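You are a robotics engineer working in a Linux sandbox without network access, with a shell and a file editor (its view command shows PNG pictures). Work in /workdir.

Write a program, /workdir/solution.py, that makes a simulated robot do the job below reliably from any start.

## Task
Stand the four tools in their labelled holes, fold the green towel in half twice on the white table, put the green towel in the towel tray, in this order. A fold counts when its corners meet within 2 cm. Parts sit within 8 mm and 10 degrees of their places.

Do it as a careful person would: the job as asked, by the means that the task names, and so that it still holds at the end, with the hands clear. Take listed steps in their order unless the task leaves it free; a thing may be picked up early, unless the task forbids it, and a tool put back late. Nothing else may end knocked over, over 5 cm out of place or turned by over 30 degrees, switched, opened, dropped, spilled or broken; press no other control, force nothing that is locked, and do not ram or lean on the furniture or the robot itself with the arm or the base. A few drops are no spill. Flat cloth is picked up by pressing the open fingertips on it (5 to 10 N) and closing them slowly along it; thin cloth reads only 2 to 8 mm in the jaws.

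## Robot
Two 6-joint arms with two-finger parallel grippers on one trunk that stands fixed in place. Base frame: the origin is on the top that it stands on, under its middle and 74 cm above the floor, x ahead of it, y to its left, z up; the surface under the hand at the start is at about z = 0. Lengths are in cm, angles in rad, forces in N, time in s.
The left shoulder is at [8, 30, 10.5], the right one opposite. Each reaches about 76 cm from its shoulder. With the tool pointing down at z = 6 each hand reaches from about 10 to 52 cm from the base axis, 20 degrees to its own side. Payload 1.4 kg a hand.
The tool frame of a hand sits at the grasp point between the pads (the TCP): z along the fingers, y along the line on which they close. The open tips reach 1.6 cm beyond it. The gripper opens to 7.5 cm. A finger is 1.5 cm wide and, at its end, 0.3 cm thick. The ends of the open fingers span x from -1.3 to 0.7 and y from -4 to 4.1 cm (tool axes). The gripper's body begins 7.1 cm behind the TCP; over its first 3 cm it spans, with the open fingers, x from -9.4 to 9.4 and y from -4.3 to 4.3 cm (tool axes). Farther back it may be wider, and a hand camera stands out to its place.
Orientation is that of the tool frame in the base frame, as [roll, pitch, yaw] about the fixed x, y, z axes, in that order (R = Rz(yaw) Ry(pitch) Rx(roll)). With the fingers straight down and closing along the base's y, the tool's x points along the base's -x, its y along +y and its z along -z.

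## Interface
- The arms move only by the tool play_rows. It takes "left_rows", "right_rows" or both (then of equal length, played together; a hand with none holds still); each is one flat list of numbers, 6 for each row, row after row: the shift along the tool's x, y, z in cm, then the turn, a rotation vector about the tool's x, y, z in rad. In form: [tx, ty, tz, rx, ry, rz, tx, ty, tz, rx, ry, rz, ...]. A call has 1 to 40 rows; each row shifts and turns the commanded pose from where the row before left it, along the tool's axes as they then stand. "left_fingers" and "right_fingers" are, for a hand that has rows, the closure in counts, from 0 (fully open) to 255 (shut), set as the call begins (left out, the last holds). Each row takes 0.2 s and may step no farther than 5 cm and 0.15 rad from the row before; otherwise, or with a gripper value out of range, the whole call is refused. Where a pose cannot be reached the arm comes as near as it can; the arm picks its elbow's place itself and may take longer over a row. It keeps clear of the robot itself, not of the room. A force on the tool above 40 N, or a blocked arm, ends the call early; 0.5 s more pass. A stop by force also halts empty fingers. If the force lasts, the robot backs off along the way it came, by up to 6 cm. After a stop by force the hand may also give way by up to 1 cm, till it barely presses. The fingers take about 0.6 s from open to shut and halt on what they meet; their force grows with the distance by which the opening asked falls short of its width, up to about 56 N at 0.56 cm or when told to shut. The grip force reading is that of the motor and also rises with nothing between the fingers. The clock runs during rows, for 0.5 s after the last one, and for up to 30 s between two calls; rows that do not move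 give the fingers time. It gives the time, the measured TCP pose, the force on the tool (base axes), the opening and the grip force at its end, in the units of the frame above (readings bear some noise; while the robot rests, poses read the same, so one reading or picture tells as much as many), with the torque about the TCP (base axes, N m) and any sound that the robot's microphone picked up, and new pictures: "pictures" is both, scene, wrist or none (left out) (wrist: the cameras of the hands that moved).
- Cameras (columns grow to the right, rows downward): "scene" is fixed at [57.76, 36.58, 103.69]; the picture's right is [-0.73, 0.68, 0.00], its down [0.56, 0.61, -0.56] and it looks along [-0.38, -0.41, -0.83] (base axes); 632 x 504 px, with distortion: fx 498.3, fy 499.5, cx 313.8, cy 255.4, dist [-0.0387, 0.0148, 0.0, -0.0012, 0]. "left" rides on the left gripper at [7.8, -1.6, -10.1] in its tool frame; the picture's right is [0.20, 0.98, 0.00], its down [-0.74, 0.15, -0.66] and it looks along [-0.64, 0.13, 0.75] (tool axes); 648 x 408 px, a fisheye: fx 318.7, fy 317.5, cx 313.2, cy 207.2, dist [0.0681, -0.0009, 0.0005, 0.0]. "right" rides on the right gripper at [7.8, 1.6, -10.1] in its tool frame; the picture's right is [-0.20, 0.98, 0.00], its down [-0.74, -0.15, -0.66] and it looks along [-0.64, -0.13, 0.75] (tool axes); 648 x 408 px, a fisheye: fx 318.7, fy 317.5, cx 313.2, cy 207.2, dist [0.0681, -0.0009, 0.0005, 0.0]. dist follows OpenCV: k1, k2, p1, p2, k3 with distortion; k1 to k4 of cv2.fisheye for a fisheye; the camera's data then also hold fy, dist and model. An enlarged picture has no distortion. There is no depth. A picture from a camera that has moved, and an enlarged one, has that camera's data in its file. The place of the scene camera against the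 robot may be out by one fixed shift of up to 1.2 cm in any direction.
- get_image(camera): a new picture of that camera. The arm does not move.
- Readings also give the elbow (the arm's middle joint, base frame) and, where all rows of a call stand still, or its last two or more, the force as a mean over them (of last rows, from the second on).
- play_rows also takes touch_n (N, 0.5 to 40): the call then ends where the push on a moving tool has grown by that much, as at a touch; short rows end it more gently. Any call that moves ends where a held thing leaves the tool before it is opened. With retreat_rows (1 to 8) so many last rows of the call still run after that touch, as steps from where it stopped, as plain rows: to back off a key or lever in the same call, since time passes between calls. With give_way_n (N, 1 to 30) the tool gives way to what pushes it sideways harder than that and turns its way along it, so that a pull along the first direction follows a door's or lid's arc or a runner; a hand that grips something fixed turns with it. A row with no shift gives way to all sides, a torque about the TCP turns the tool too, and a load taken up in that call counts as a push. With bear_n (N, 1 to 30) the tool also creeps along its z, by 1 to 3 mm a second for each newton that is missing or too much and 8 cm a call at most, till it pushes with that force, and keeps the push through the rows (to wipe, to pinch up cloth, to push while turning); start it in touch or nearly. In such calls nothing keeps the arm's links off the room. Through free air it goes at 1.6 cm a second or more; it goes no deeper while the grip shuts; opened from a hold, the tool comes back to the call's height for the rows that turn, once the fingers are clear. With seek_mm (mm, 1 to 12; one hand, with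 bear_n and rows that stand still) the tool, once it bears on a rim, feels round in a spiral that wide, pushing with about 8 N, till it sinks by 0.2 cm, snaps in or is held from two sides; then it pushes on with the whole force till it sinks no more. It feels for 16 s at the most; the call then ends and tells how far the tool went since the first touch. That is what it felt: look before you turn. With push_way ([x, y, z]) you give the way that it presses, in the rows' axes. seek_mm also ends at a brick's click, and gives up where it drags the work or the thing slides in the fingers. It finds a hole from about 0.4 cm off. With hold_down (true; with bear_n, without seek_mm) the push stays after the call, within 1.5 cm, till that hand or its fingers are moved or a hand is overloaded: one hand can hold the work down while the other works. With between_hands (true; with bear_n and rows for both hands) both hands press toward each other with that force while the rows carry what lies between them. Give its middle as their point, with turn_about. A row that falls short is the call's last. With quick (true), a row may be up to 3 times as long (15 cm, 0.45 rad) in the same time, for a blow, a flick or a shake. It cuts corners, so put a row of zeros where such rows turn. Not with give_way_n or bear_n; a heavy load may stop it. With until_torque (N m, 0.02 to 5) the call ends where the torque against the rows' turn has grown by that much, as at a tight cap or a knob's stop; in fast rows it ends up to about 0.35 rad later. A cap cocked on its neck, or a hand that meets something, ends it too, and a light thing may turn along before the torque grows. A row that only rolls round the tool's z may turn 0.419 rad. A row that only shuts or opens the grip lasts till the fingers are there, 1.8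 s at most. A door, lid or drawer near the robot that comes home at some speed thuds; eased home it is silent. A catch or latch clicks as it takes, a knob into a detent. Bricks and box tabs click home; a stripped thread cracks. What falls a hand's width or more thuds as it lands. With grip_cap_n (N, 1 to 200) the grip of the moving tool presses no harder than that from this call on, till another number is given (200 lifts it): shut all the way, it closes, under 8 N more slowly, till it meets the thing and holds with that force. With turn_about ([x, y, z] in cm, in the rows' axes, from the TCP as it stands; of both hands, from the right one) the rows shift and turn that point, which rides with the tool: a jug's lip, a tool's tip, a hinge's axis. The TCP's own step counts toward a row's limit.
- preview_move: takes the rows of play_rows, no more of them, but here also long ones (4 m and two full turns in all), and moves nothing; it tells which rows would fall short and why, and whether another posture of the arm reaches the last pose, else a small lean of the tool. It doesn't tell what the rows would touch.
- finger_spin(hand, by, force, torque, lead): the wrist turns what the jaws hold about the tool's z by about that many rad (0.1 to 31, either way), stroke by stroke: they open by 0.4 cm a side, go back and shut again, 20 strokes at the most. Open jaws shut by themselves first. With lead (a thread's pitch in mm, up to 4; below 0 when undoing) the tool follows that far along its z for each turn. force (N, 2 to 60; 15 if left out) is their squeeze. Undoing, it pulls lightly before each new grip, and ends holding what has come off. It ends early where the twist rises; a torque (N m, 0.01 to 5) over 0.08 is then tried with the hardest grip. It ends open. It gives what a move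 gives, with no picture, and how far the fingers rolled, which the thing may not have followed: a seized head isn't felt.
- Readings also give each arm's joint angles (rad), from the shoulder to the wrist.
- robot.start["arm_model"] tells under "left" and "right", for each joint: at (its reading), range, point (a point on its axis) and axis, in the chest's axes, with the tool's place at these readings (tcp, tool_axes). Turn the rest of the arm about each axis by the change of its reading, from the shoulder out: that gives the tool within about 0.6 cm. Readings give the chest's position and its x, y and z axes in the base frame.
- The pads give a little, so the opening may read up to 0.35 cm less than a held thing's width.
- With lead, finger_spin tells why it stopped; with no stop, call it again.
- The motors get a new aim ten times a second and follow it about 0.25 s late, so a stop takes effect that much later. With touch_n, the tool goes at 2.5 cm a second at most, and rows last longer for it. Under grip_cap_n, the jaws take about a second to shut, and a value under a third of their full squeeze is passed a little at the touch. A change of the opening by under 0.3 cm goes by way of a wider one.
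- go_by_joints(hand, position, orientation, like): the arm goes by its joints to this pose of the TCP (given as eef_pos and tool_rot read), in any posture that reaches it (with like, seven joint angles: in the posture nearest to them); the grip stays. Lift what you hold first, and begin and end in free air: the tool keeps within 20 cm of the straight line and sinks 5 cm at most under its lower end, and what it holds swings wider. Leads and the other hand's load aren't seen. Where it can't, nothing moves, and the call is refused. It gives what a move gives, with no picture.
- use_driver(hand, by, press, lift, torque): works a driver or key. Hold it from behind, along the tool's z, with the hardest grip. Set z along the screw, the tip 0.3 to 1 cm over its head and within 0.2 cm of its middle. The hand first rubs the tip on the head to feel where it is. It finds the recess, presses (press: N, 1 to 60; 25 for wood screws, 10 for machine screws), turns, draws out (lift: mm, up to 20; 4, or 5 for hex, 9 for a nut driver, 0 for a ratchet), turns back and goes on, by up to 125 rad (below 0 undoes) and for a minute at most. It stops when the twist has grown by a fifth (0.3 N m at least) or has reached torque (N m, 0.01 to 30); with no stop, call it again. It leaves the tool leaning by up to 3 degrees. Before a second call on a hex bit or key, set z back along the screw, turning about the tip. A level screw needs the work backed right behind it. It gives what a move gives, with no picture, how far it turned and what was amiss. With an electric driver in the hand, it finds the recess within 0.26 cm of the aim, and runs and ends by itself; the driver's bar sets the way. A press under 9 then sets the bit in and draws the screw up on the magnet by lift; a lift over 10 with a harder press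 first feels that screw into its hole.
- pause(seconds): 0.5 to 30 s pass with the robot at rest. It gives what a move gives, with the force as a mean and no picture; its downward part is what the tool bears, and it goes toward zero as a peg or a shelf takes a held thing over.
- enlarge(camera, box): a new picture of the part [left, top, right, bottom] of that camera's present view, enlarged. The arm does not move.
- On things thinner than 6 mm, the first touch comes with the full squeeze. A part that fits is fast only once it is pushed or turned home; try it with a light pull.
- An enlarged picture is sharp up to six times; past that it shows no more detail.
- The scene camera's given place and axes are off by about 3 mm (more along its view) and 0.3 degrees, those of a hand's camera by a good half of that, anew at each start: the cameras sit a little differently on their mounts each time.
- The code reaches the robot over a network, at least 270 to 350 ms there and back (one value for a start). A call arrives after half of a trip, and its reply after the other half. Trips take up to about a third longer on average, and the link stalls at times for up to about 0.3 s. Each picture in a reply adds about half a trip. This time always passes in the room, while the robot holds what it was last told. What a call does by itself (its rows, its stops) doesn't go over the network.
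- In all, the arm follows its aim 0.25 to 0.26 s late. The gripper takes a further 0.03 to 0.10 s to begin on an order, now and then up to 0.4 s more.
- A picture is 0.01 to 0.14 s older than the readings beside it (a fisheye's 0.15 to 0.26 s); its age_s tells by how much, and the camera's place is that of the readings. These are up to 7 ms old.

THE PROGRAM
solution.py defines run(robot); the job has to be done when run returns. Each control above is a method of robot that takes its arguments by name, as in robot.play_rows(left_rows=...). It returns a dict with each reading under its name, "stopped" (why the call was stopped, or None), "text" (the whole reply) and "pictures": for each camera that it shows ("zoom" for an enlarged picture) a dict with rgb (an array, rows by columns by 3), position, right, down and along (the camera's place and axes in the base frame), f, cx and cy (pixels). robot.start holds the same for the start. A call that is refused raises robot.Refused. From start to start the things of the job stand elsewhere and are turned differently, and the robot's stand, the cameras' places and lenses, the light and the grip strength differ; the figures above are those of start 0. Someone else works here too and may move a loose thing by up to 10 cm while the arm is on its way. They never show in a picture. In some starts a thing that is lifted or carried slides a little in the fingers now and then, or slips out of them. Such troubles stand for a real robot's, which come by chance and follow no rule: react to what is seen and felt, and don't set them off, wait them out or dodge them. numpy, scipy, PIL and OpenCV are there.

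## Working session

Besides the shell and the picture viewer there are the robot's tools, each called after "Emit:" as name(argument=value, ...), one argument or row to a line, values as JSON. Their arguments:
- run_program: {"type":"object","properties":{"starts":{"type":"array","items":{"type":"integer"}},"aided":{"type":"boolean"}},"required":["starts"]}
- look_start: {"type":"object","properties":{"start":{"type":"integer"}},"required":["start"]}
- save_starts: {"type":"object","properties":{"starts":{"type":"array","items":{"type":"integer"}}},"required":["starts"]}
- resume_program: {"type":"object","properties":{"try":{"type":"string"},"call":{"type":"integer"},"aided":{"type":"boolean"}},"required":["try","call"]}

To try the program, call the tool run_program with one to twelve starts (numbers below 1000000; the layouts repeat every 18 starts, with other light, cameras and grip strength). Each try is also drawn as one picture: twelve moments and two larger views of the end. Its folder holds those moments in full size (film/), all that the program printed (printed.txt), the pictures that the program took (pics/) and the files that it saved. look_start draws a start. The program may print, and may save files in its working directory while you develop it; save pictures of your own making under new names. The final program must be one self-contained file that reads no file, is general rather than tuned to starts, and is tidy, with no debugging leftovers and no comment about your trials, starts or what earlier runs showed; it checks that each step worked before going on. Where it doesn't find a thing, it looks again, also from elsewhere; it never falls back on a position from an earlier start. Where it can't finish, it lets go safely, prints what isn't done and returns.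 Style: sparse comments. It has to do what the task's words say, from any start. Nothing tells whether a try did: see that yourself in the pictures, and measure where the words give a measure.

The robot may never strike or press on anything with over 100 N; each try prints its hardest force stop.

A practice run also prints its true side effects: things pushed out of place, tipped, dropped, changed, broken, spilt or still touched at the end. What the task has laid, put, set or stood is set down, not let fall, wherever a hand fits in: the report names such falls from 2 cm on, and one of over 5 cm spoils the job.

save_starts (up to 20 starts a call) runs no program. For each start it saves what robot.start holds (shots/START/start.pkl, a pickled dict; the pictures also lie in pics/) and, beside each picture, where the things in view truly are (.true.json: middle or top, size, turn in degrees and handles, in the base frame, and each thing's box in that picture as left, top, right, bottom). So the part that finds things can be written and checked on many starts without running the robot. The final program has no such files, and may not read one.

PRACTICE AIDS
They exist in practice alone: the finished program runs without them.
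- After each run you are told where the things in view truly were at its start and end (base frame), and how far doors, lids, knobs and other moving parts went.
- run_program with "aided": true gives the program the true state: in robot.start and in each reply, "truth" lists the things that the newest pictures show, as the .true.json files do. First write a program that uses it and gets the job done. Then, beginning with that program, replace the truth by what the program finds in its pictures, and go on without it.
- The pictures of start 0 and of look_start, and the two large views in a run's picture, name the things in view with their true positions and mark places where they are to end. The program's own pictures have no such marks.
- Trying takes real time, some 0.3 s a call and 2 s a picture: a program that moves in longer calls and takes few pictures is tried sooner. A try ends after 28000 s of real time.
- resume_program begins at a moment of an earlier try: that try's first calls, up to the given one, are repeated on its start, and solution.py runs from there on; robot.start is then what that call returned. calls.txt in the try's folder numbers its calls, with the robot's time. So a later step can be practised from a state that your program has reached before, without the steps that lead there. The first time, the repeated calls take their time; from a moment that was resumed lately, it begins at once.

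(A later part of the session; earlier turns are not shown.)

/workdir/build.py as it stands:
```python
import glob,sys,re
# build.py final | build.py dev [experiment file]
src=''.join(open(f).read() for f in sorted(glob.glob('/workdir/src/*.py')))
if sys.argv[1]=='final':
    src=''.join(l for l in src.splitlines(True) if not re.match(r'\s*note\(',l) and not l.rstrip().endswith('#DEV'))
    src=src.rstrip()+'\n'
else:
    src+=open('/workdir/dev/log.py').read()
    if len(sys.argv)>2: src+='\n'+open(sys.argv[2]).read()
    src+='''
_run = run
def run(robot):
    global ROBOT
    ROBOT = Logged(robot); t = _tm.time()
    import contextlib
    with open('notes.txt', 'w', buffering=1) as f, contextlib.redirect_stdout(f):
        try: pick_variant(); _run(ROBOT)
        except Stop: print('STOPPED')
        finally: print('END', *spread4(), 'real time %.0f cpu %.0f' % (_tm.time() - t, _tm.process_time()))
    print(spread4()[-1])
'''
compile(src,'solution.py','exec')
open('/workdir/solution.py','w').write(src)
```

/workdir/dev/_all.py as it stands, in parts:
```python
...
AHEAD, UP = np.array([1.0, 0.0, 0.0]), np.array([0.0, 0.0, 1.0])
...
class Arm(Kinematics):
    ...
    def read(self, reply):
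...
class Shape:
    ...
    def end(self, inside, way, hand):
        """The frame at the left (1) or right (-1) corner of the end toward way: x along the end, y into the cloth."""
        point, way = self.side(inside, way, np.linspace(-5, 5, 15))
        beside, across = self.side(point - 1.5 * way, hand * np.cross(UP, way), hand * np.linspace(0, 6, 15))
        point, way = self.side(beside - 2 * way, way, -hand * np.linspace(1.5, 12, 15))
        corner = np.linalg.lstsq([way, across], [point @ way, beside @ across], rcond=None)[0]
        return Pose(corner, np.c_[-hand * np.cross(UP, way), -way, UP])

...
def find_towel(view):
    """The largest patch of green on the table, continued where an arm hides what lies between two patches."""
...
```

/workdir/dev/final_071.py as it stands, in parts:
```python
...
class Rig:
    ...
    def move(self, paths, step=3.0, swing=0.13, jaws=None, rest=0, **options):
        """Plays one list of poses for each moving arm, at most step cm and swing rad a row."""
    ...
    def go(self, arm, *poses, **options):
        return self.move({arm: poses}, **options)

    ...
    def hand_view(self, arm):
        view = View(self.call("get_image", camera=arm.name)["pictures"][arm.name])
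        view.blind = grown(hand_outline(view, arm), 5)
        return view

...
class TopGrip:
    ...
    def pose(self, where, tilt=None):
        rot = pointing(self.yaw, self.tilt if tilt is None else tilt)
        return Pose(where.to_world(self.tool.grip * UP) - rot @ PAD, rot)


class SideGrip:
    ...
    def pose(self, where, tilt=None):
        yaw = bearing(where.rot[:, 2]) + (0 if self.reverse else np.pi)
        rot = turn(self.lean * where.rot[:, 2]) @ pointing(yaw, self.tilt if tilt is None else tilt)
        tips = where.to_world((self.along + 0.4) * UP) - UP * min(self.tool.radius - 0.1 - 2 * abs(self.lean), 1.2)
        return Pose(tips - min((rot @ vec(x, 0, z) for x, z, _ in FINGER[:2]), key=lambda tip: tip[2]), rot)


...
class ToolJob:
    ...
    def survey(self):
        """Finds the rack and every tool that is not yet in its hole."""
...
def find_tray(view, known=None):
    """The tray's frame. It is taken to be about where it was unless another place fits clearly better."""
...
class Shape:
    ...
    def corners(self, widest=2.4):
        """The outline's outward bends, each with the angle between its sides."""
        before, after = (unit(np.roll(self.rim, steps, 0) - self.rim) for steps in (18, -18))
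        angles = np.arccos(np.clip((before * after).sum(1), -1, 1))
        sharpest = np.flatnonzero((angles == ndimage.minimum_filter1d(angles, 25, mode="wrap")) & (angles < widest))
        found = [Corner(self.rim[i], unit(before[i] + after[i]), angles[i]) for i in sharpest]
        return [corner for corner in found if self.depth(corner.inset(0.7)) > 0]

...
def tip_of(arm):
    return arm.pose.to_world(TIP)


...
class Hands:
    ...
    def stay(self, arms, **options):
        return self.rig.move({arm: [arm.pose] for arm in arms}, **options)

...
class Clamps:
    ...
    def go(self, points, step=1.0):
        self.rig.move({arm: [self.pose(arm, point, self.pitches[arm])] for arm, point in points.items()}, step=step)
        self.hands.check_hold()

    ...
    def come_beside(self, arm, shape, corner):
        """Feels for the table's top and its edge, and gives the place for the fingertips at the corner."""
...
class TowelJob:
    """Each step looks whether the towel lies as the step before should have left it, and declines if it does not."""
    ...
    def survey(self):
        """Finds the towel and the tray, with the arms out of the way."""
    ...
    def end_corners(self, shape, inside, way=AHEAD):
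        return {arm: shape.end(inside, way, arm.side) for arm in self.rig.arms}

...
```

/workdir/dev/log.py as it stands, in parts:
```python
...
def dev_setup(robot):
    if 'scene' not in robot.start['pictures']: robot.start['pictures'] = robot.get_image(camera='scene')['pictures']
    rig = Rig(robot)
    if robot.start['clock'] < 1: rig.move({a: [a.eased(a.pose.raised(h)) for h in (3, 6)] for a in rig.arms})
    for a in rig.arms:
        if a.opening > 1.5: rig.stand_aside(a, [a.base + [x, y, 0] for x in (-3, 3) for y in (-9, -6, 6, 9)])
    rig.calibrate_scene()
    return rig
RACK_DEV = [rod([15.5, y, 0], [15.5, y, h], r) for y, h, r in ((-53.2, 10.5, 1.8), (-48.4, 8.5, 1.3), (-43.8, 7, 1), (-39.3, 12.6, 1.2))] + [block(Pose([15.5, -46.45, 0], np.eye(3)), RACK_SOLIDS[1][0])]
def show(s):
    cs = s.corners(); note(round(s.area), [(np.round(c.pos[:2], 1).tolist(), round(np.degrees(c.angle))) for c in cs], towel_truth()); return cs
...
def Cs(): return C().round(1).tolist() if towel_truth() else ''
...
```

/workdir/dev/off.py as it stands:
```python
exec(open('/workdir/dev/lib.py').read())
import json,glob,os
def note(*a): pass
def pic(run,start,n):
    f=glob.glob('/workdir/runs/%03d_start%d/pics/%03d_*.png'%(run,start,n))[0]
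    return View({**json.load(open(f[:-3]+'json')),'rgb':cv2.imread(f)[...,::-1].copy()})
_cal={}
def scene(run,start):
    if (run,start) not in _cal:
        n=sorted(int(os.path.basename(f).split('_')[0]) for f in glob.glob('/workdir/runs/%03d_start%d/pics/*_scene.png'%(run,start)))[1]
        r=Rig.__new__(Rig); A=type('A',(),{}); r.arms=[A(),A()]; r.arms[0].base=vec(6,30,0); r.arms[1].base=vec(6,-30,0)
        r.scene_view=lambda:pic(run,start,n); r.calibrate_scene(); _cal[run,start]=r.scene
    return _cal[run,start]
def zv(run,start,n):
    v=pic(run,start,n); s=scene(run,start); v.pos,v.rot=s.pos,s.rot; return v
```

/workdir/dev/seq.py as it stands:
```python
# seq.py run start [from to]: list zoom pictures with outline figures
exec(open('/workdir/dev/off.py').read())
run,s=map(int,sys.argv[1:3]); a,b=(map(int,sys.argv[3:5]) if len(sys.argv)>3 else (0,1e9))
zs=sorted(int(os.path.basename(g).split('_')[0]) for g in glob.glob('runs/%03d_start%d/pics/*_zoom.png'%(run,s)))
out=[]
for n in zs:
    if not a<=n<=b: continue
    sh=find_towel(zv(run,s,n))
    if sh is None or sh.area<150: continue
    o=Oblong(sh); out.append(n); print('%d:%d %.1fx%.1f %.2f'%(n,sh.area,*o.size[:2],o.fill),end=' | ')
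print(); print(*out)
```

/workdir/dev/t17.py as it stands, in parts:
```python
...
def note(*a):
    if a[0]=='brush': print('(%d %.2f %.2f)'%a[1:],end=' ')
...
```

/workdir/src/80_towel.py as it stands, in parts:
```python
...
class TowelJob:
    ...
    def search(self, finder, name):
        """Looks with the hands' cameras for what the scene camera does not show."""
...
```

```bash
cd /workdir && grep -n "OVERHANG" dev/final_071.py dev/final_070.py | cut -c1-200; for s in 128 130 132 133 134; do echo $s; python3 dev/seq.py 73 $s 100 2000 | head -1 & done; wait
cat > dev/e29.py <<'E'
VERBOSE = 1
OVERHANG = 2.05
def run(robot):
    rig = dev_setup(robot); J = TowelJob(rig); J.hands.fixtures = RACK_DEV; J.tray = find_tray(rig.scene)
    shape = J.survey(); show(shape)
    J.stage = 4; J.tries[4] = 1
    c = J.clamps; c.depth = 3.1; corners = J.end_corners(shape, shape.middle)
    spots = {arm: c.come_beside(arm, shape, corners[arm]) for arm in [rig.right]}
    c.go(spots); c.go(spots); dev_look(J.hands, spots, 'around')
    c.go({a: p + [1.0, 0, 2.2] for a, p in spots.items()}, 0.5); dev_look(J.hands, spots, 'scooped')
    c.go({a: p + [0, 0, 2.2] for a, p in spots.items()}, 0.5); dev_look(J.hands, spots, 'back')
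    rig.move({a: [c.pose(a, p, c.pitches[a])] for a, p in spots.items()}, step=2.5, jaws=2.2, grip_cap_n=7); dev_look(J.hands, spots, 'down')
    J.hands.stay(spots, jaws=0, grip_cap_n=7, rest=6); dev_look(J.hands, spots, 'shut %.2f' % rig.right.opening)
def dev_look(H, arms, what):
    H.rig.hand_view(H.rig.right)
    note(what, [tip_of(a).round(1).tolist() for a in arms], Cs())
E
python3 build.py dev dev/e29.py
```

```text
dev/final_071.py:1673:FRONT, OVERHANG, LOW_PITCH = TABLE_HIGH[0], 2.35, 0.45
dev/final_071.py:1717:        above = self.pose(arm, corner.to_world([0, OVERHANG + 3, 5.8]), pitch, wanted=1.0)
dev/final_071.py:2044:            if forward and least > OVERHANG - 0.85 and most < OVERHANG + 0.75 and abs(start[1] - y) < 2.5:
dev/final_071.py:2047:            shape = self.shove(start, vec(FRONT + (OVERHANG if forward else -2.5), y, 0), pads)
dev/final_070.py:1663:FRONT, OVERHANG, LOW_PITCH = TABLE_HIGH[0], 2.35, 0.45
dev/final_070.py:1707:        above = self.pose(arm, corner.to_world([0, OVERHANG + 3, 5.8]), pitch, wanted=1.0)
dev/final_070.py:2034:            if forward and least > OVERHANG - 0.85 and most < OVERHANG + 0.75 and abs(start[1] - y) < 2.5:
dev/final_070.py:2037:            shape = self.shove(start, vec(FRONT + (OVERHANG if forward else -2.5), y, 0), pads)
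128
130
132
133
134
105:307 15.4x27.4 0.73 | 144:695 21.9x45.5 0.70 | 151:707 21.5x47.9 0.69 | 185:665 19.7x38.9 0.87 | 231:646 23.3x43.2 0.64 | 238:672 24.5x44.0 0.62 | 270:656 19.1x39.7 0.87 | 287:675 19.7x39.1 0.88 | 318:673 19.7x38.9 0.88 | 333:654 19.1x38.2 0.90 | 392:331 12.4x40.9 0.66 | 398:357 13.3x38.8 0.69 | 445:723 24.5x47.5 0.62 | 474:781 20.2x40.2 0.96 | 490:789 20.6x40.1 0.96 | 516:1376 35.2x44.7 0.87 | 528:588 14.9x40.1 0.98 | 546:577 40.2x15.0 0.96 | 563:588 40.9x14.8 0.98 | 590:395 29.1x15.3 0.89 | 602:305 20.8x15.0 0.98 | 618:311 20.8x15.2 0.99 | 653:310 21.0x15.3 0.97 | 
106:268 14.3x26.0 0.72 | 160:643 23.5x43.2 0.64 | 167:682 24.7x45.4 0.61 | 202:782 20.3x39.4 0.98 | 219:768 20.1x39.1 0.98 | 237:775 20.4x39.3 0.97 | 254:767 20.3x38.9 0.97 | 272:767 20.4x39.0 0.96 | 289:759 20.4x38.7 0.96 | 306:762 20.4x39.1 0.95 | 323:754 20.6x38.6 0.95 | 341:756 20.8x39.0 0.93 | 343:756 20.8x39.1 0.93 | 374:751 19.3x40.0 0.98 | 388:746 19.4x39.1 0.98 | 404:743 19.2x39.3 0.98 | 421:744 19.3x39.1 0.98 | 447:1020 26.3x41.8 0.93 | 459:581 14.7x39.6 1.00 | 477:572 39.4x14.7 0.99 | 493:580 39.8x14.8 0.98 | 520:387 27.2x15.4 0.92 | 532:297 20.0x15.0 0.99 | 550:298 20.0x14.9 1.01 | 585:284 19.6x15.2 0.96 | 
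112:280 14.6x26.3 0.73 | 149:641 21.9x42.4 0.69 | 155:669 22.0x44.7 0.68 | 182:664 21.9x44.6 0.68 | 215:651 18.1x40.9 0.88 | 231:647 18.4x40.4 0.87 | 249:634 18.4x39.3 0.88 | 266:637 18.5x39.3 0.88 | 293:1111 29.3x42.0 0.90 | 305:590 15.1x39.6 0.99 | 324:576 39.8x14.6 0.99 | 345:581 40.1x14.8 0.98 | 372:401 28.7x15.3 0.92 | 385:319 20.7x16.6 0.93 | 428:354 35.3x15.0 0.67 | 434:385 35.2x16.1 0.68 | 468:570 24.5x41.1 0.57 | 474:600 24.9x46.1 0.52 | 509:633 25.3x42.6 0.59 | 515:655 24.6x45.7 0.58 | 546:706 19.0x39.9 0.93 | 565:707 19.5x39.4 0.92 | 590:1135 29.4x42.4 0.91 | 603:582 14.9x39.4 0.99 | 622:572 39.9x15.1 0.95 | 640:583 40.4x15.0 0.96 | 666:387 28.2x15.0 0.92 | 679:309 20.2x15.6 0.99 | 698:310 20.3x15.7 0.97 | 713:308 20.0x15.6 0.99 | 732:312 20.4x15.7 0.98 | 767:299 20.1x15.5 0.96 | 
123:263 14.1x26.1 0.71 | 141:263 14.1x26.1 0.71 | 166:265 14.2x26.2 0.71 | 217:618 23.0x40.1 0.67 | 224:656 24.1x45.0 0.61 | 260:675 19.5x39.0 0.89 | 276:623 18.0x38.9 0.89 | 295:667 19.6x38.7 0.88 | 312:618 18.5x38.5 0.87 | 327:660 19.7x38.8 0.87 | 345:623 18.8x38.5 0.86 | 363:656 19.8x38.2 0.87 | 379:637 19.2x38.4 0.87 | 393:649 19.7x38.6 0.85 | 395:648 19.7x38.6 0.85 | 409:627 19.2x38.2 0.85 | 425:643 19.5x38.5 0.86 | 441:621 19.3x38.2 0.84 | 457:643 19.9x38.0 0.85 | 473:620 19.4x38.1 0.84 | 488:639 19.7x38.5 0.84 | 507:618 19.3x37.9 0.84 | 523:622 19.9x38.3 0.82 | 525:622 19.9x38.2 0.82 | 540:583 21.0x37.1 0.75 | 584:360 18.6x36.1 0.54 | 590:417 20.9x33.8 0.59 | 626:608 22.0x42.0 0.66 | 632:636 22.5x46.4 0.61 | 665:654 19.1x39.2 0.87 | 681:606 18.7x38.8 0.83 | 710:593 18.3x38.9 0.84 | 727:623 19.1x37.6 0.87 | 765:556 22.8x39.2 0.62 | 771:653 28.8x37.6 0.60 | 802:471 14.1x41.9 0.80 | 841:460 19.6x39.5 0.60 | 847:577 20.8x45.5 0.61 | 880:550 23.0x40.3 0.59 | 886:601 24.2x46.0 0.54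 | 916:623 23.8x42.0 0.62 | 922:659 24.1x47.4 0.58 | 952:717 20.1x39.5 0.90 | 968:685 20.0x38.6 0.89 | 993:941 25.1x43.9 0.86 | 1005:573 14.6x39.6 0.99 | 1023:557 38.6x15.2 0.95 | 1042:574 39.5x15.0 0.97 | 1068:413 33.0x16.9 0.74 | 1072:420 33.4x16.8 0.75 | 1076:423 33.6x16.9 0.75 | 1089:295 19.7x15.2 0.98 | 1109:295 19.7x15.3 0.98 | 1144:298 20.1x15.6 0.95 | 
139:273 14.2x27.2 0.71 | 188:589 21.4x46.4 0.59 | 195:702 23.8x47.5 0.62 | 211:692 24.5x47.2 0.60 | 226:700 23.8x47.3 0.62 | 242:690 27.9x41.4 0.60 | 269:664 20.7x44.3 0.72 | 282:580 14.6x41.2 0.97 | 303:565 39.6x14.9 0.96 | 322:567 39.5x14.8 0.97 | 349:283 23.4x14.8 0.82 | 362:314 20.0x16.6 0.95 | 379:313 19.9x16.6 0.95 | 424:277 28.2x16.3 0.60 | 430:341 31.9x18.0 0.59 | 486:254 10.2x42.3 0.59 | 492:363 12.2x40.5 0.74 | 523:364 12.2x40.6 0.74 | 576:324 11.0x43.7 0.67 | 615:499 19.5x38.3 0.67 | 621:606 24.6x42.8 0.57 | 656:514 21.6x44.3 0.54 | 688:574 16.6x39.7 0.87 | 733:489 19.2x41.2 0.62 | 739:607 23.3x42.4 0.61 | 777:535 20.6x44.0 0.59 | 783:635 22.8x44.8 0.62 | 813:702 18.7x40.8 0.92 | 829:692 18.7x40.7 0.91 | 848:696 18.9x40.3 0.91 | 864:698 18.9x40.3 0.92 | 880:690 18.9x40.3 0.91 | 894:686 18.9x40.0 0.91 | 910:692 18.8x40.2 0.92 | 926:689 18.9x40.1 0.91 | 940:685 19.1x40.0 0.90 | 942:684 19.1x40.0 0.90 | 960:640 19.3x39.7 0.84 | 1004:571 22.0x42.5 0.61 | 1011:781 28.7x38.8 0.70 | 1047:572 22.1x44.6 0.58 | 1077:749 19.4x41.0 0.95 | 1091:726 19.2x40.3 0.94 | 1116:630 19.5x43.6 0.74 | 1119:643 19.6x43.7 0.75 | 1131:579 14.8x40.3 0.97 | 1149:560 39.5x14.8 0.96 | 1168:560 39.5x14.8 0.96 | 1185:558 38.8x15.1 0.96 | 1202:565 39.5x14.9 0.96 | 1219:544 38.0x15.7 0.92 | 1237:563 39.4x14.7 0.97 | 1263:279 23.0x15.1 0.81 | 1275:303 19.9x15.5 0.98 | 1291:301 19.8x15.4 0.99 | 1328:294 19.8x15.4 0.96 | 
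```

Emit:
resume_program(
  try="073_start135",
  call=320,
  aided=true,
)

```text
start 135: the program ran to its end; ended at 765 s after 24 calls; force stops 0; side effects: tw towel is still touched; picture: runs/078_start135/film.png
truly, at the start (base frame, cm): plate cleaner bottle middle [34.2, -31.4, 5.8], turned 68.0 degrees; bed glue tube middle [41.4, -32.8, 4.6], turned 80.0 degrees; nozzle needle tube middle [33.7, -38.6, 3.7], turned 81.0 degrees; nozzle brush middle [38.2, -50.8, 1.0], turned -93.0 degrees; green towel middle [26.6, -9.2, 1.6], its own corners [[21.3, -13.7, 0.1], [30.3, -19.5, 1.0], [28.5, 3.7, 0.1], [23.9, 1.1, 0.1]], 24% lying open; white table top [15.5, -14.0, 0.0], turned -90.0 degrees; tray top [33.7, 18.7, 0.4], turned 80.0 degrees; towel tray middle [33.7, 18.7, 1.3], turned 80.0 degrees; red motor plug middle [35.3, 43.8, 0.6], turned -180.0 degrees; blue motor plug middle [40.0, 48.8, 0.6], turned -180.0 degrees; green motor plug middle [25.9, 44.8, 0.6], turned -180.0 degrees; yellow motor plug middle [30.6, 49.8, 0.6], turned -180.0 degrees
truly, at the end (base frame, cm): plate cleaner bottle middle [15.4, -53.4, 6.2], turned -3.0 degrees; bed glue tube middle [15.4, -48.3, 5.0], turned 19.0 degrees; nozzle needle tube middle [15.5, -43.8, 4.1], turned 41.0 degrees; nozzle brush middle [15.2, -39.5, 6.9], turned -21.0 degrees; green towel middle [44.3, -6.6, 0.2], its own corners [[52.8, -12.3, 1.6], [50.9, -11.0, 0.2], [52.9, -12.2, 1.8], [53.0, -12.2, 1.7]], 24% lying open; white table top [15.5, -14.0, 0.0], turned -90.0 degrees; tray top [33.7, 18.7, 0.4], turned 80.0 degrees; green motor plug middle [25.9, 44.8, 0.6], turned -180.0 degrees; towel tray middle [33.7, 18.7, 1.3], turned 80.0 degrees; red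 motor plug middle [35.3, 43.8, 0.6], turned -180.0 degrees; yellow motor plug middle [30.6, 49.8, 0.6], turned -180.0 degrees; blue motor plug middle [40.0, 48.8, 0.6], turned -180.0 degrees; wiring chart middle [-3.4, 66.0, 13.3], turned 90.0 degrees
max 2.4 2.8
```

```bash
cd /workdir; cat runs/078_start135/notes.txt | cut -c1-260 | tail -8; python3 dev/pm.py 3 560 crop 78_135 r-5 r-4 r-3 r-2 r-1
```

```text
[8 743s] match [-0.7  0.1] 0.947
[11 750s] felt right -0.292 0.1 [ 51.86 -15.1   -0.59]
[16 754s] around [[51.8, -10.2, -0.9]] [[52.2, -13.4, -0.7], [51.2, -12.7, -1.4], [52.5, -12.9, 0.3], [52.5, -13.0, 0.2]]
[18 757s] scooped [[53.0, -10.0, 2.3]] [[52.4, -13.1, 1.3], [51.5, -12.8, -1.1], [52.5, -12.7, 1.5], [52.5, -12.8, 1.3]]
[20 759s] back [[51.8, -10.2, 1.3]] [[52.5, -13.3, 0.4], [50.9, -12.6, -1.4], [52.5, -12.9, 0.7], [52.6, -13.0, 0.6]]
[22 761s] down [[51.9, -10.3, -0.4]] [[52.5, -13.2, 0.0], [50.8, -12.2, -1.3], [52.5, -12.9, 0.4], [52.6, -13.0, 0.3]]
[24 765s] shut 0.43 [[52.2, -10.1, -0.3]] [[52.8, -12.3, 1.6], [50.9, -11.0, 0.2], [52.9, -12.2, 1.8], [53.0, -12.2, 1.7]]
END rel [[0.4, -0.4, 0.3], [-1.5, 0.9, -1.1], [0.5, -0.3, 0.5], [0.6, -0.3, 0.4]] max 2.4 2.8 real time 49 cpu 4
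```

View /workdir/v/m.png

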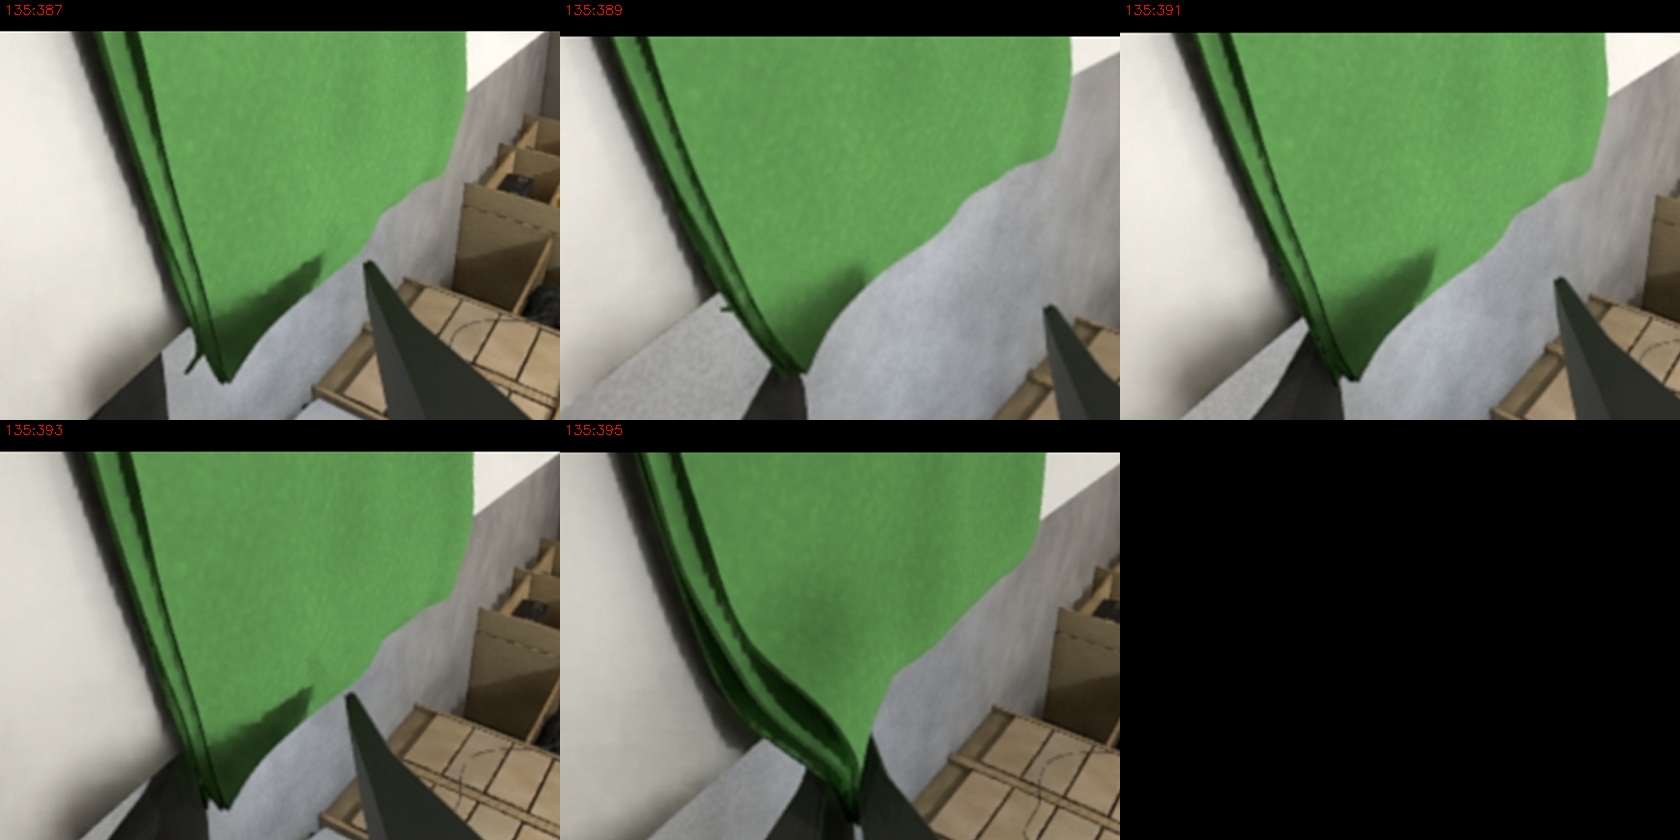

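```bash
cd /workdir && cat dev/off.py; cat > dev/ends.py <<'E'
exec(open('/workdir/dev/off.py').read())
for s,ns in ((130,[219,237,254,272,289,306,323,341,388,404,421]),(134,[276,295,312,327,345,379,409,441,473,681,968]),(128,[829,848,864,880,894,910,926,940,1091,1168,1202,1237]),(133,[287,490]),(132,[231,266,565,698,732]),(129,[224,489,521,597,630]),(135,[366]),(127,[517])):
    for n in ns:
        v=zv(73,s,n); sh=find_towel(v); L,R=(sh.end(sh.middle,AHEAD,k).pos for k in (1,-1))
        print(s,n,v.pos.round(0),L[:2].round(1),R[:2].round(1),round((L[1]+R[1])/2,1))
E
python3 dev/ends.py;  python3 dev/pm.py 4 480 crop 73_130 219 254 73_134 276 409 681 73_128 829 864 73_133 287
```

```text
exec(open('/workdir/dev/lib.py').read())
import json,glob,os
def note(*a): pass
def pic(run,start,n):
    f=glob.glob('/workdir/runs/%03d_start%d/pics/%03d_*.png'%(run,start,n))[0]
    return View({**json.load(open(f[:-3]+'json')),'rgb':cv2.imread(f)[...,::-1].copy()})
_cal={}
def scene(run,start):
    if (run,start) not in _cal:
        n=sorted(int(os.path.basename(f).split('_')[0]) for f in glob.glob('/workdir/runs/%03d_start%d/pics/*_scene.png'%(run,start)))[1]
        r=Rig.__new__(Rig); A=type('A',(),{}); r.arms=[A(),A()]; r.arms[0].base=vec(6,30,0); r.arms[1].base=vec(6,-30,0)
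        r.scene_view=lambda:pic(run,start,n); r.calibrate_scene(); _cal[run,start]=r.scene
    return _cal[run,start]
def zv(run,start,n):
    v=pic(run,start,n); s=scene(run,start); v.pos,v.rot=s.pos,s.rot; return v
130 219 [ 75. -23. 107.] [52.5  0.8] [ 51.7 -38.2] -18.7
130 237 [ 75. -23. 107.] [47.6  0.8] [ 47.9 -37.8] -18.5
130 254 [ 75. -23. 107.] [51.9  0.8] [ 51.6 -37.8] -18.5
130 272 [ 75. -23. 107.] [47.6  0.5] [ 48.6 -37.3] -18.4
130 289 [ 75. -23. 107.] [52.   0.5] [ 51.7 -37.4] -18.5
130 306 [ 75. -23. 107.] [47.9  0.2] [ 48.1 -37.2] -18.5
130 323 [ 75. -23. 107.] [52.3  0. ] [ 51.7 -37.1] -18.6
130 341 [ 75. -23. 107.] [47.7 -0.2] [ 48.4 -36.9] -18.5
130 388 [ 75. -23. 107.] [52.1  0.6] [ 51.5 -38.4] -18.9
130 404 [ 75. -23. 107.] [47.7  0.7] [ 47.6 -38.1] -18.7
130 421 [ 75. -23. 107.] [52.3  0.8] [ 52.3 -37.8] -18.5
134 276 [ 62. -53. 108.] [52.3  1.3] [ 51.7 -37.4] -18.0
134 295 [ 62. -53. 108.] [47.4  1. ] [ 48.3 -37.7] -18.3
134 312 [ 62. -53. 108.] [52.4  0.9] [ 51.7 -37.9] -18.5
134 327 [ 62. -53. 108.] [47.6  0.8] [ 48.3 -37.4] -18.3
134 345 [ 62. -53. 108.] [52.3  1.1] [ 51.5 -37.6] -18.3
134 379 [ 62. -53. 108.] [52.5  1. ] [ 51.5 -37.6] -18.3
134 409 [ 62. -53. 108.] [53.   0.7] [ 51.5 -37.6] -18.5
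134 441 [ 62. -53. 108.] [52.7  0.6] [ 51.4 -37.6] -18.5
134 473 [ 62. -53. 108.] [52.7  0.1] [ 51.5 -37.8] -18.8
134 681 [ 62. -53. 108.] [52.7  0.7] [ 52.1 -38.7] -19.0
134 968 [ 62. -53. 108.] [52.8  1.3] [ 52.  -37.7] -18.2
128 829 [ 22.  78. 132.] [51.6  1.6] [ 51.6 -37.8] -18.1
128 848 [ 22.  78. 132.] [48.3  0.8] [ 48.6 -37.3] -18.2
128 864 [ 22.  78. 132.] [52.   0.8] [ 51.  -38.1] -18.7
128 880 [ 22.  78. 132.] [47.9  0.6] [ 49.  -36.8] -18.1
128 894 [ 22.  78. 132.] [51.7  0.4] [ 50.7 -38.2] -18.9
128 910 [ 22.  78. 132.] [48.1  0.6] [ 48.2 -37.4] -18.4
128 926 [ 22.  78. 132.] [52.2  0.4] [ 51.2 -38.1] -18.8
128 940 [ 22.  78. 132.] [48.1  0.4] [ 49.6 -36.3] -17.9
128 1091 [ 22.  78. 132.] [51.9  1.3] [ 51.9 -38.4] -18.6
128 1168 [ 22.  78. 132.] [51.6  1.5] [ 52.1 -12.8] -5.7
128 1202 [ 22.  78. 132.] [52.1  0.4] [ 51.2 -13.9] -6.8
128 1237 [ 22.  78. 132.] [51.9  0.8] [ 51.9 -13.4] -6.3
133 287 [131.  15.  96.] [52.   1.5] [ 52.8 -37.5] -18.0
133 490 [131.  15.  96.] [52.   0.8] [ 52.4 -38.4] -18.8
132 231 [115.   6. 119.] [53.5  0.6] [ 52.7 -37.9] -18.6
132 266 [115.   6. 119.] [53.   0.1] [ 52.7 -37.6] -18.7
132 565 [115.   6. 119.] [52.5  1. ] [ 53.1 -37.9] -18.5
132 698 [115.   6. 119.] [53.2  1.4] [ 51.6 -14.4] -6.5
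132 732 [115.   6. 119.] [53.1  1.3] [ 51.9 -14.6] -6.6
129 224 [43. 78. 72.] [52.   1.1] [ 52.2 -38. ] -18.4
129 489 [43. 78. 72.] [51.7  1. ] [ 51.9 -37.6] -18.3
129 521 [43. 78. 72.] [51.9  0.4] [ 52.1 -37.1] -18.3
129 597 [43. 78. 72.] [51.4  1.7] [ 52.3 -13. ] -5.7
129 630 [43. 78. 72.] [51.9  1.7] [ 51.9 -13.1] -5.7
135 366 [154. -44. 132.] [52.9  1.4] [ 52.9 -13.4] -6.0
127 517 [ 86. -13. 101.] [53.2  1.2] [ 52.8 -13.8] -6.3
```

View /workdir/v/m.png

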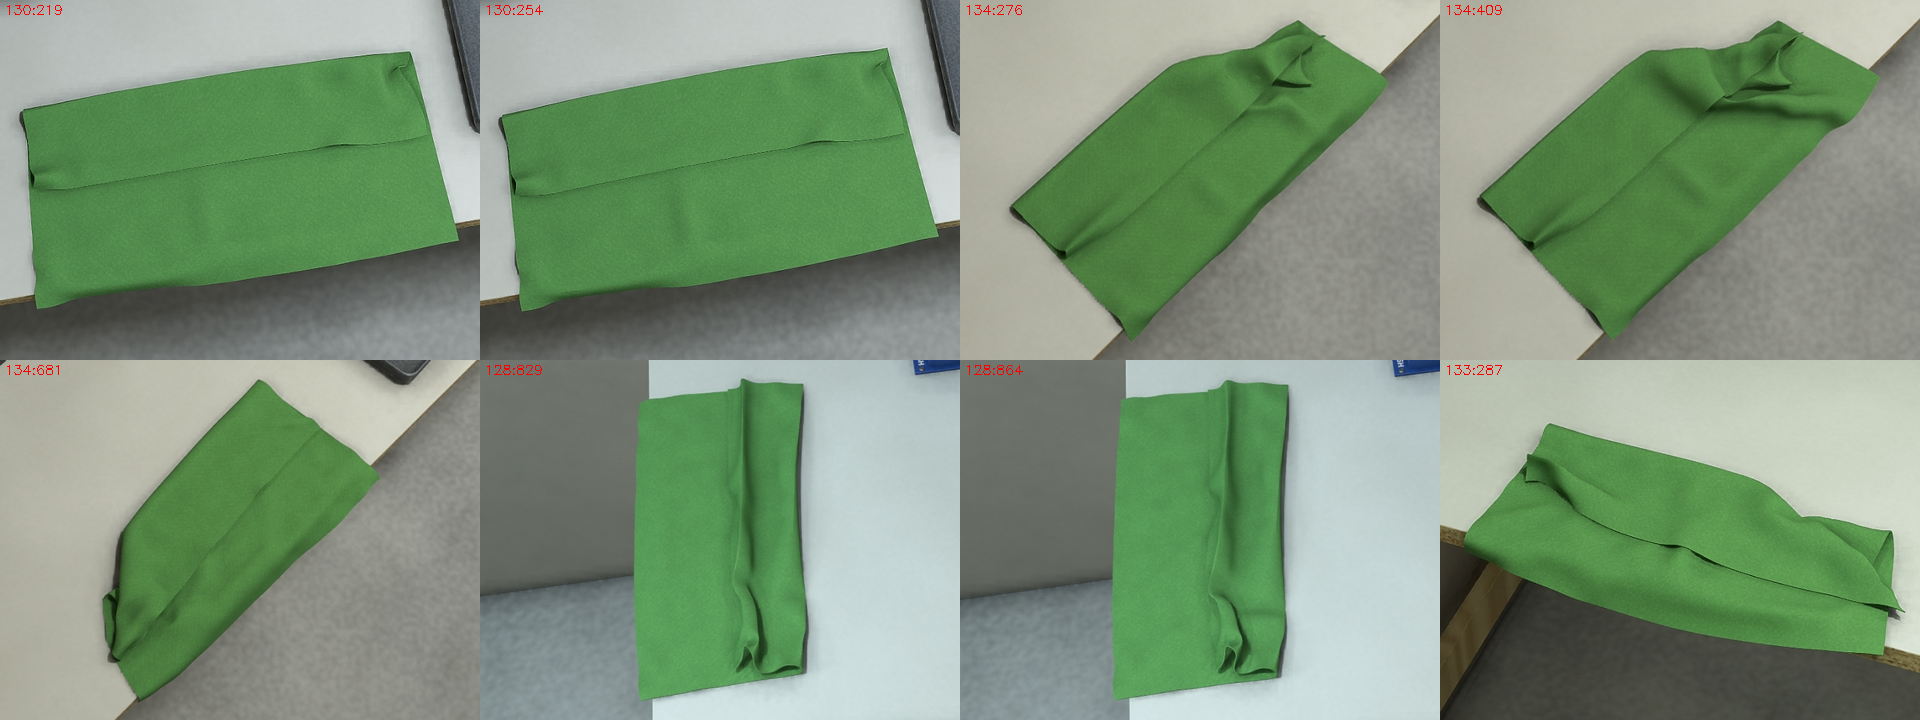

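```bash
cd /workdir && python3 - <<'E'
import glob,re,numpy as np
F={'left':[],'right':[]}
for f in sorted(glob.glob('runs/06[789]*/notes.txt')):
    end=None
    for l in open(f):
        m=re.search(r'felt (\w+) \S+ (\S+) \[(.*?)\]',l)
        if m: F[m[1]].append([float(m[3].split()[0]),float(m[2])])
        if '] end ' in l: end=l
        m=re.search(r'gripped \[(.*?)\] \[\(\[(.*?)\]\), \(\[(.*?)\]\)\] (\S+)',l)
        if m and end:
            e=re.findall(r'\[([^\[\]]*?)\]',end)
            tr=[np.array(x.split(','),float) for x in e[4:]]; tr=[t.tolist() for t in tr if t[0]>49]
            if f[5:8] in('069','068') and float(m[4])>20: print(f[5:18],'seen',e[1].split()[0],e[2].split()[0],'felt',F['left'][-1][0],F['right'][-1][0],'open',m[1],'grip',m[2].split(',')[0],m[3].split(',')[0],tr)
for k,v in F.items(): v=np.array(v); print(k,v.mean(0),v.std(0),v.min(0),v.max(0))
E
python3 dev/pm.py 2 900 full 76_135 430 435
```

```text
068_start72/n seen 51.91 51.87 felt 51.18 51.45 open 0.18, 0.16 grip -0.52 -0.49 [[52.1, -38.4, -0.1], [52.1, 0.9, 0.4]]
068_start72/n seen 51.92 51.44 felt 51.19 51.43 open 0.19, 0.16 grip -0.44 -0.12 [[51.7, -38.5, -0.8], [52.5, 0.4, -1.2]]
068_start73/n seen 52.35 51.96 felt 51.37 51.5 open 0.15, 0.17 grip -0.77 -0.41 [[51.1, -5.0, 0.2], [51.4, 1.0, -0.6], [51.3, -38.4, -0.2]]
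068_start73/n seen 52.7 51.37 felt 51.34 51.48 open 0.16, 0.2 grip -1.2   0.01 [[51.3, 0.8, -1.3], [51.1, -38.2, 0.7]]
068_start73/n seen 52.74 51.64 felt 51.31 51.59 open 0.17, 0.13 grip -1.31  0.01 [[51.5, 0.7, -0.9], [51.3, -38.9, 0.0]]
068_start73/n seen 52.46 51.51 felt 51.33 51.5 open 0.16, 0.16 grip -0.91 -0.18 [[51.3, 1.7, -0.8], [51.2, -37.7, 0.4]]
068_start74/n seen 51.82 51.41 felt 50.91 51.95 open 0.16, 0.19 grip -0.78 0.69 [[52.0, 0.8, 0.1], [51.6, -38.4, 0.7]]
068_start74/n seen 51.54 51.29 felt 50.9 51.92 open 0.18, 0.25 grip -0.45 0.78 [[51.9, 0.9, -1.0], [51.4, -38.4, 0.0]]
068_start74/n seen 51.58 51.72 felt 50.88 51.83 open 0.19, 0.3 grip -0.53 -0.18 [[51.9, 0.6, -0.3], [51.5, -38.4, 0.4]]
068_start74/n seen 51.55 51.3 felt 50.89 51.94 open 0.2, 0.16 grip -0.35 0.84 [[51.2, 0.4, -1.2], [51.3, -38.4, 0.0]]
068_start76/n seen 51.45 51.6 felt 51.13 51.66 open 0.18, 0.14 grip -0.11 0.24 [[51.3, 0.9, 0.1], [51.3, -38.5, -0.3]]
068_start78/n seen 52.53 51.88 felt 51.53 51.27 open 0.17, 0.19 grip -0.96 -0.54 [[51.5, -38.5, 0.0], [52.1, 0.9, -0.2]]
068_start78/n seen 52.61 52.44 felt 51.48 51.1 open 0.0, 0.17 grip -1.18 -1.25 [[51.7, -38.4, -0.7], [51.0, 0.7, -2.6]]
068_start78/n seen 51.57 52.44 felt 51.48 51.17 open 0.17, 0.19 grip  0.25 -1.35 [[51.4, 1.2, 0.1], [51.7, -38.1, -0.7]]
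068_start79/n seen 51.61 52.1 felt 51.21 51.73 open 0.18, 0.11 grip -0.21 -0.42 [[51.9, -38.2, -0.4], [51.3, 1.2, 0.0]]
068_start80/n seen 52.13 52.14 felt 51.31 51.35 open 0.19, 0.17 grip -0.62 -0.71 [[51.7, 0.8, 0.0], [51.6, -38.1, -0.4]]
068_start80/n seen 52.74 51.14 felt 51.32 51.34 open 0.13, 0.14 grip -1.25 0.14 [[52.0, 1.0, -0.8], [51.1, -38.6, 0.1]]
068_start80/n seen 52.66 50.96 felt 51.32 51.33 open 0.15, 0.0 grip -1.21 0.35 [[52.0, 0.8, -0.4], [50.8, -38.4, 0.1]]
068_start80/n seen 52.36 51.97 felt 51.31 51.32 open 0.19, 0.16 grip -0.77 -0.66 [[51.5, 0.7, -0.8], [51.5, -38.2, -0.4]]
068_start82/n seen 51.28 52.04 felt 51.43 52.0 open 0.11, 0.16 grip  0.5  -0.01 [[51.6, -38.2, -0.3], [51.2, 1.3, 0.1]]
068_start82/n seen 51.54 52.29 felt 51.4 52.05 open 0.17, 0.17 grip  0.15 -0.3  [[51.4, -38.5, -0.9], [51.1, 0.8, 0.2]]
069_start100/ seen 51.93 52.06 felt 51.38 52.0 open 0.18, 0.16 grip -0.41  0.03 [[52.0, -38.4, -0.3], [51.9, 0.5, -0.3]]
069_start84/n seen 51.58 52.54 felt 51.45 51.47 open 0.14, 0.19 grip  0.15 -0.96 [[51.1, 1.0, 0.1], [51.9, -38.2, -0.6]]
069_start86/n seen 52.29 52.54 felt 51.26 51.63 open 0.17, 0.18 grip -0.85 -0.84 [[52.1, -38.2, -0.7], [52.0, 1.4, -0.2]]
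069_start87/n seen 52.12 51.92 felt 51.13 51.55 open 0.18, 0.19 grip -0.83 -0.25 [[52.4, -0.5, -0.2], [52.1, -37.3, -0.8]]
069_start88/n seen 51.65 51.84 felt 51.08 51.66 open 0.18, 0.11 grip -0.51 -0.09 [[51.5, -38.2, 0.0], [51.3, 1.0, 0.1]]
069_start89/n seen 52.37 52.43 felt 51.4 51.43 open 0.18, 0.2 grip -0.69 -0.91 [[52.0, 0.7, -0.4], [52.2, -38.1, -0.8]]
069_start90/n seen 52.09 52.29 felt 51.2 51.47 open 0.16, 0.19 grip -0.68 -0.91 [[51.4, 1.0, -1.2], [52.0, -37.8, 0.4]]
069_start91/n seen 52.4 52.15 felt 51.27 51.42 open 0.16, 0.11 grip -0.98 -0.82 [[52.0, -38.2, -0.7], [52.2, 1.2, -0.2]]
069_start92/n seen 52.37 51.63 felt 50.87 51.94 open 0.19, 0.21 grip -1.31 0.5  [[51.3, -38.3, 0.1], [51.8, 1.1, 0.0]]
069_start93/n seen 51.6 52.52 felt 51.13 51.15 open 0.2, 0.17 grip -0.49 -1.18 [[52.3, -37.9, -0.8], [51.4, 1.5, 0.1]]
069_start99/n seen 52.13 52.33 felt 51.38 51.92 open 0.17, 0.18 grip -0.54 -0.48 [[52.0, -38.2, -0.6], [51.9, 1.2, -0.2]]
left [51.24550725  0.09782609] [0.16821774 0.01019656] [5.087e+01 5.000e-02] [51.53  0.1 ]
right [51.51956522  0.30289855] [0.26054811 0.17276189] [50.96  0.1 ] [52.05  0.45]
```

View /workdir/v/m.png

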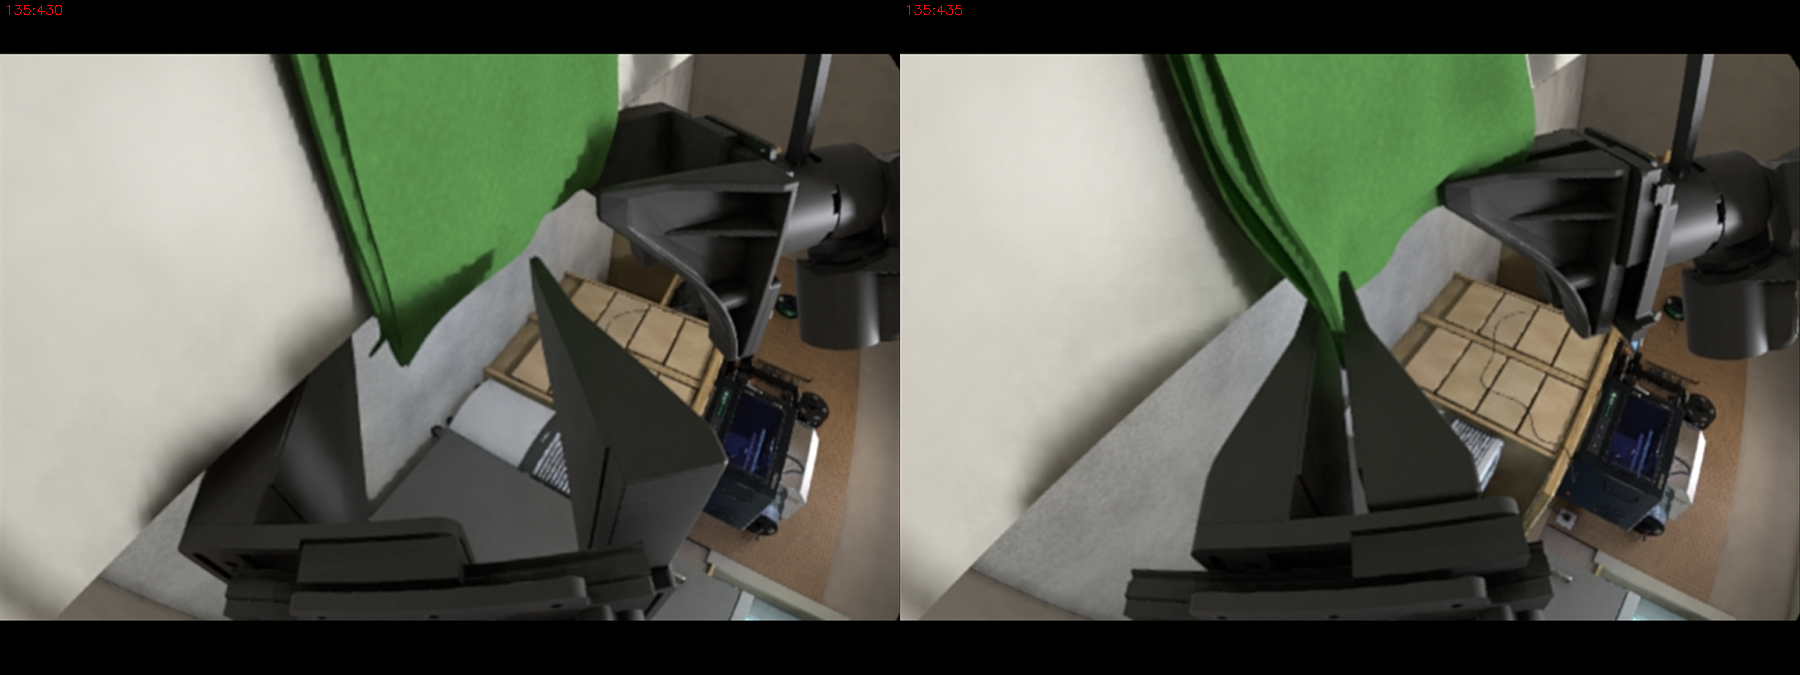

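```bash
cd /workdir && python3 dev/seq.py 73 125 250 500 | head -1; python3 dev/pm.py 4 480 crop 73_125 z-7 z-5 z-4 z-3 73_128 282 322 349 362 73_132 305 345 372 385
```

```text
275:1015 26.8x44.4 0.85 | 288:588 14.8x40.2 0.99 | 307:566 39.3x15.4 0.94 | 324:579 39.8x14.9 0.98 | 351:444 33.5x16.4 0.81 | 364:303 20.0x15.4 0.98 | 384:306 19.9x15.9 0.97 | 401:304 19.8x15.6 0.99 | 420:305 19.9x15.8 0.97 | 456:311 20.0x16.0 0.97 | 
```

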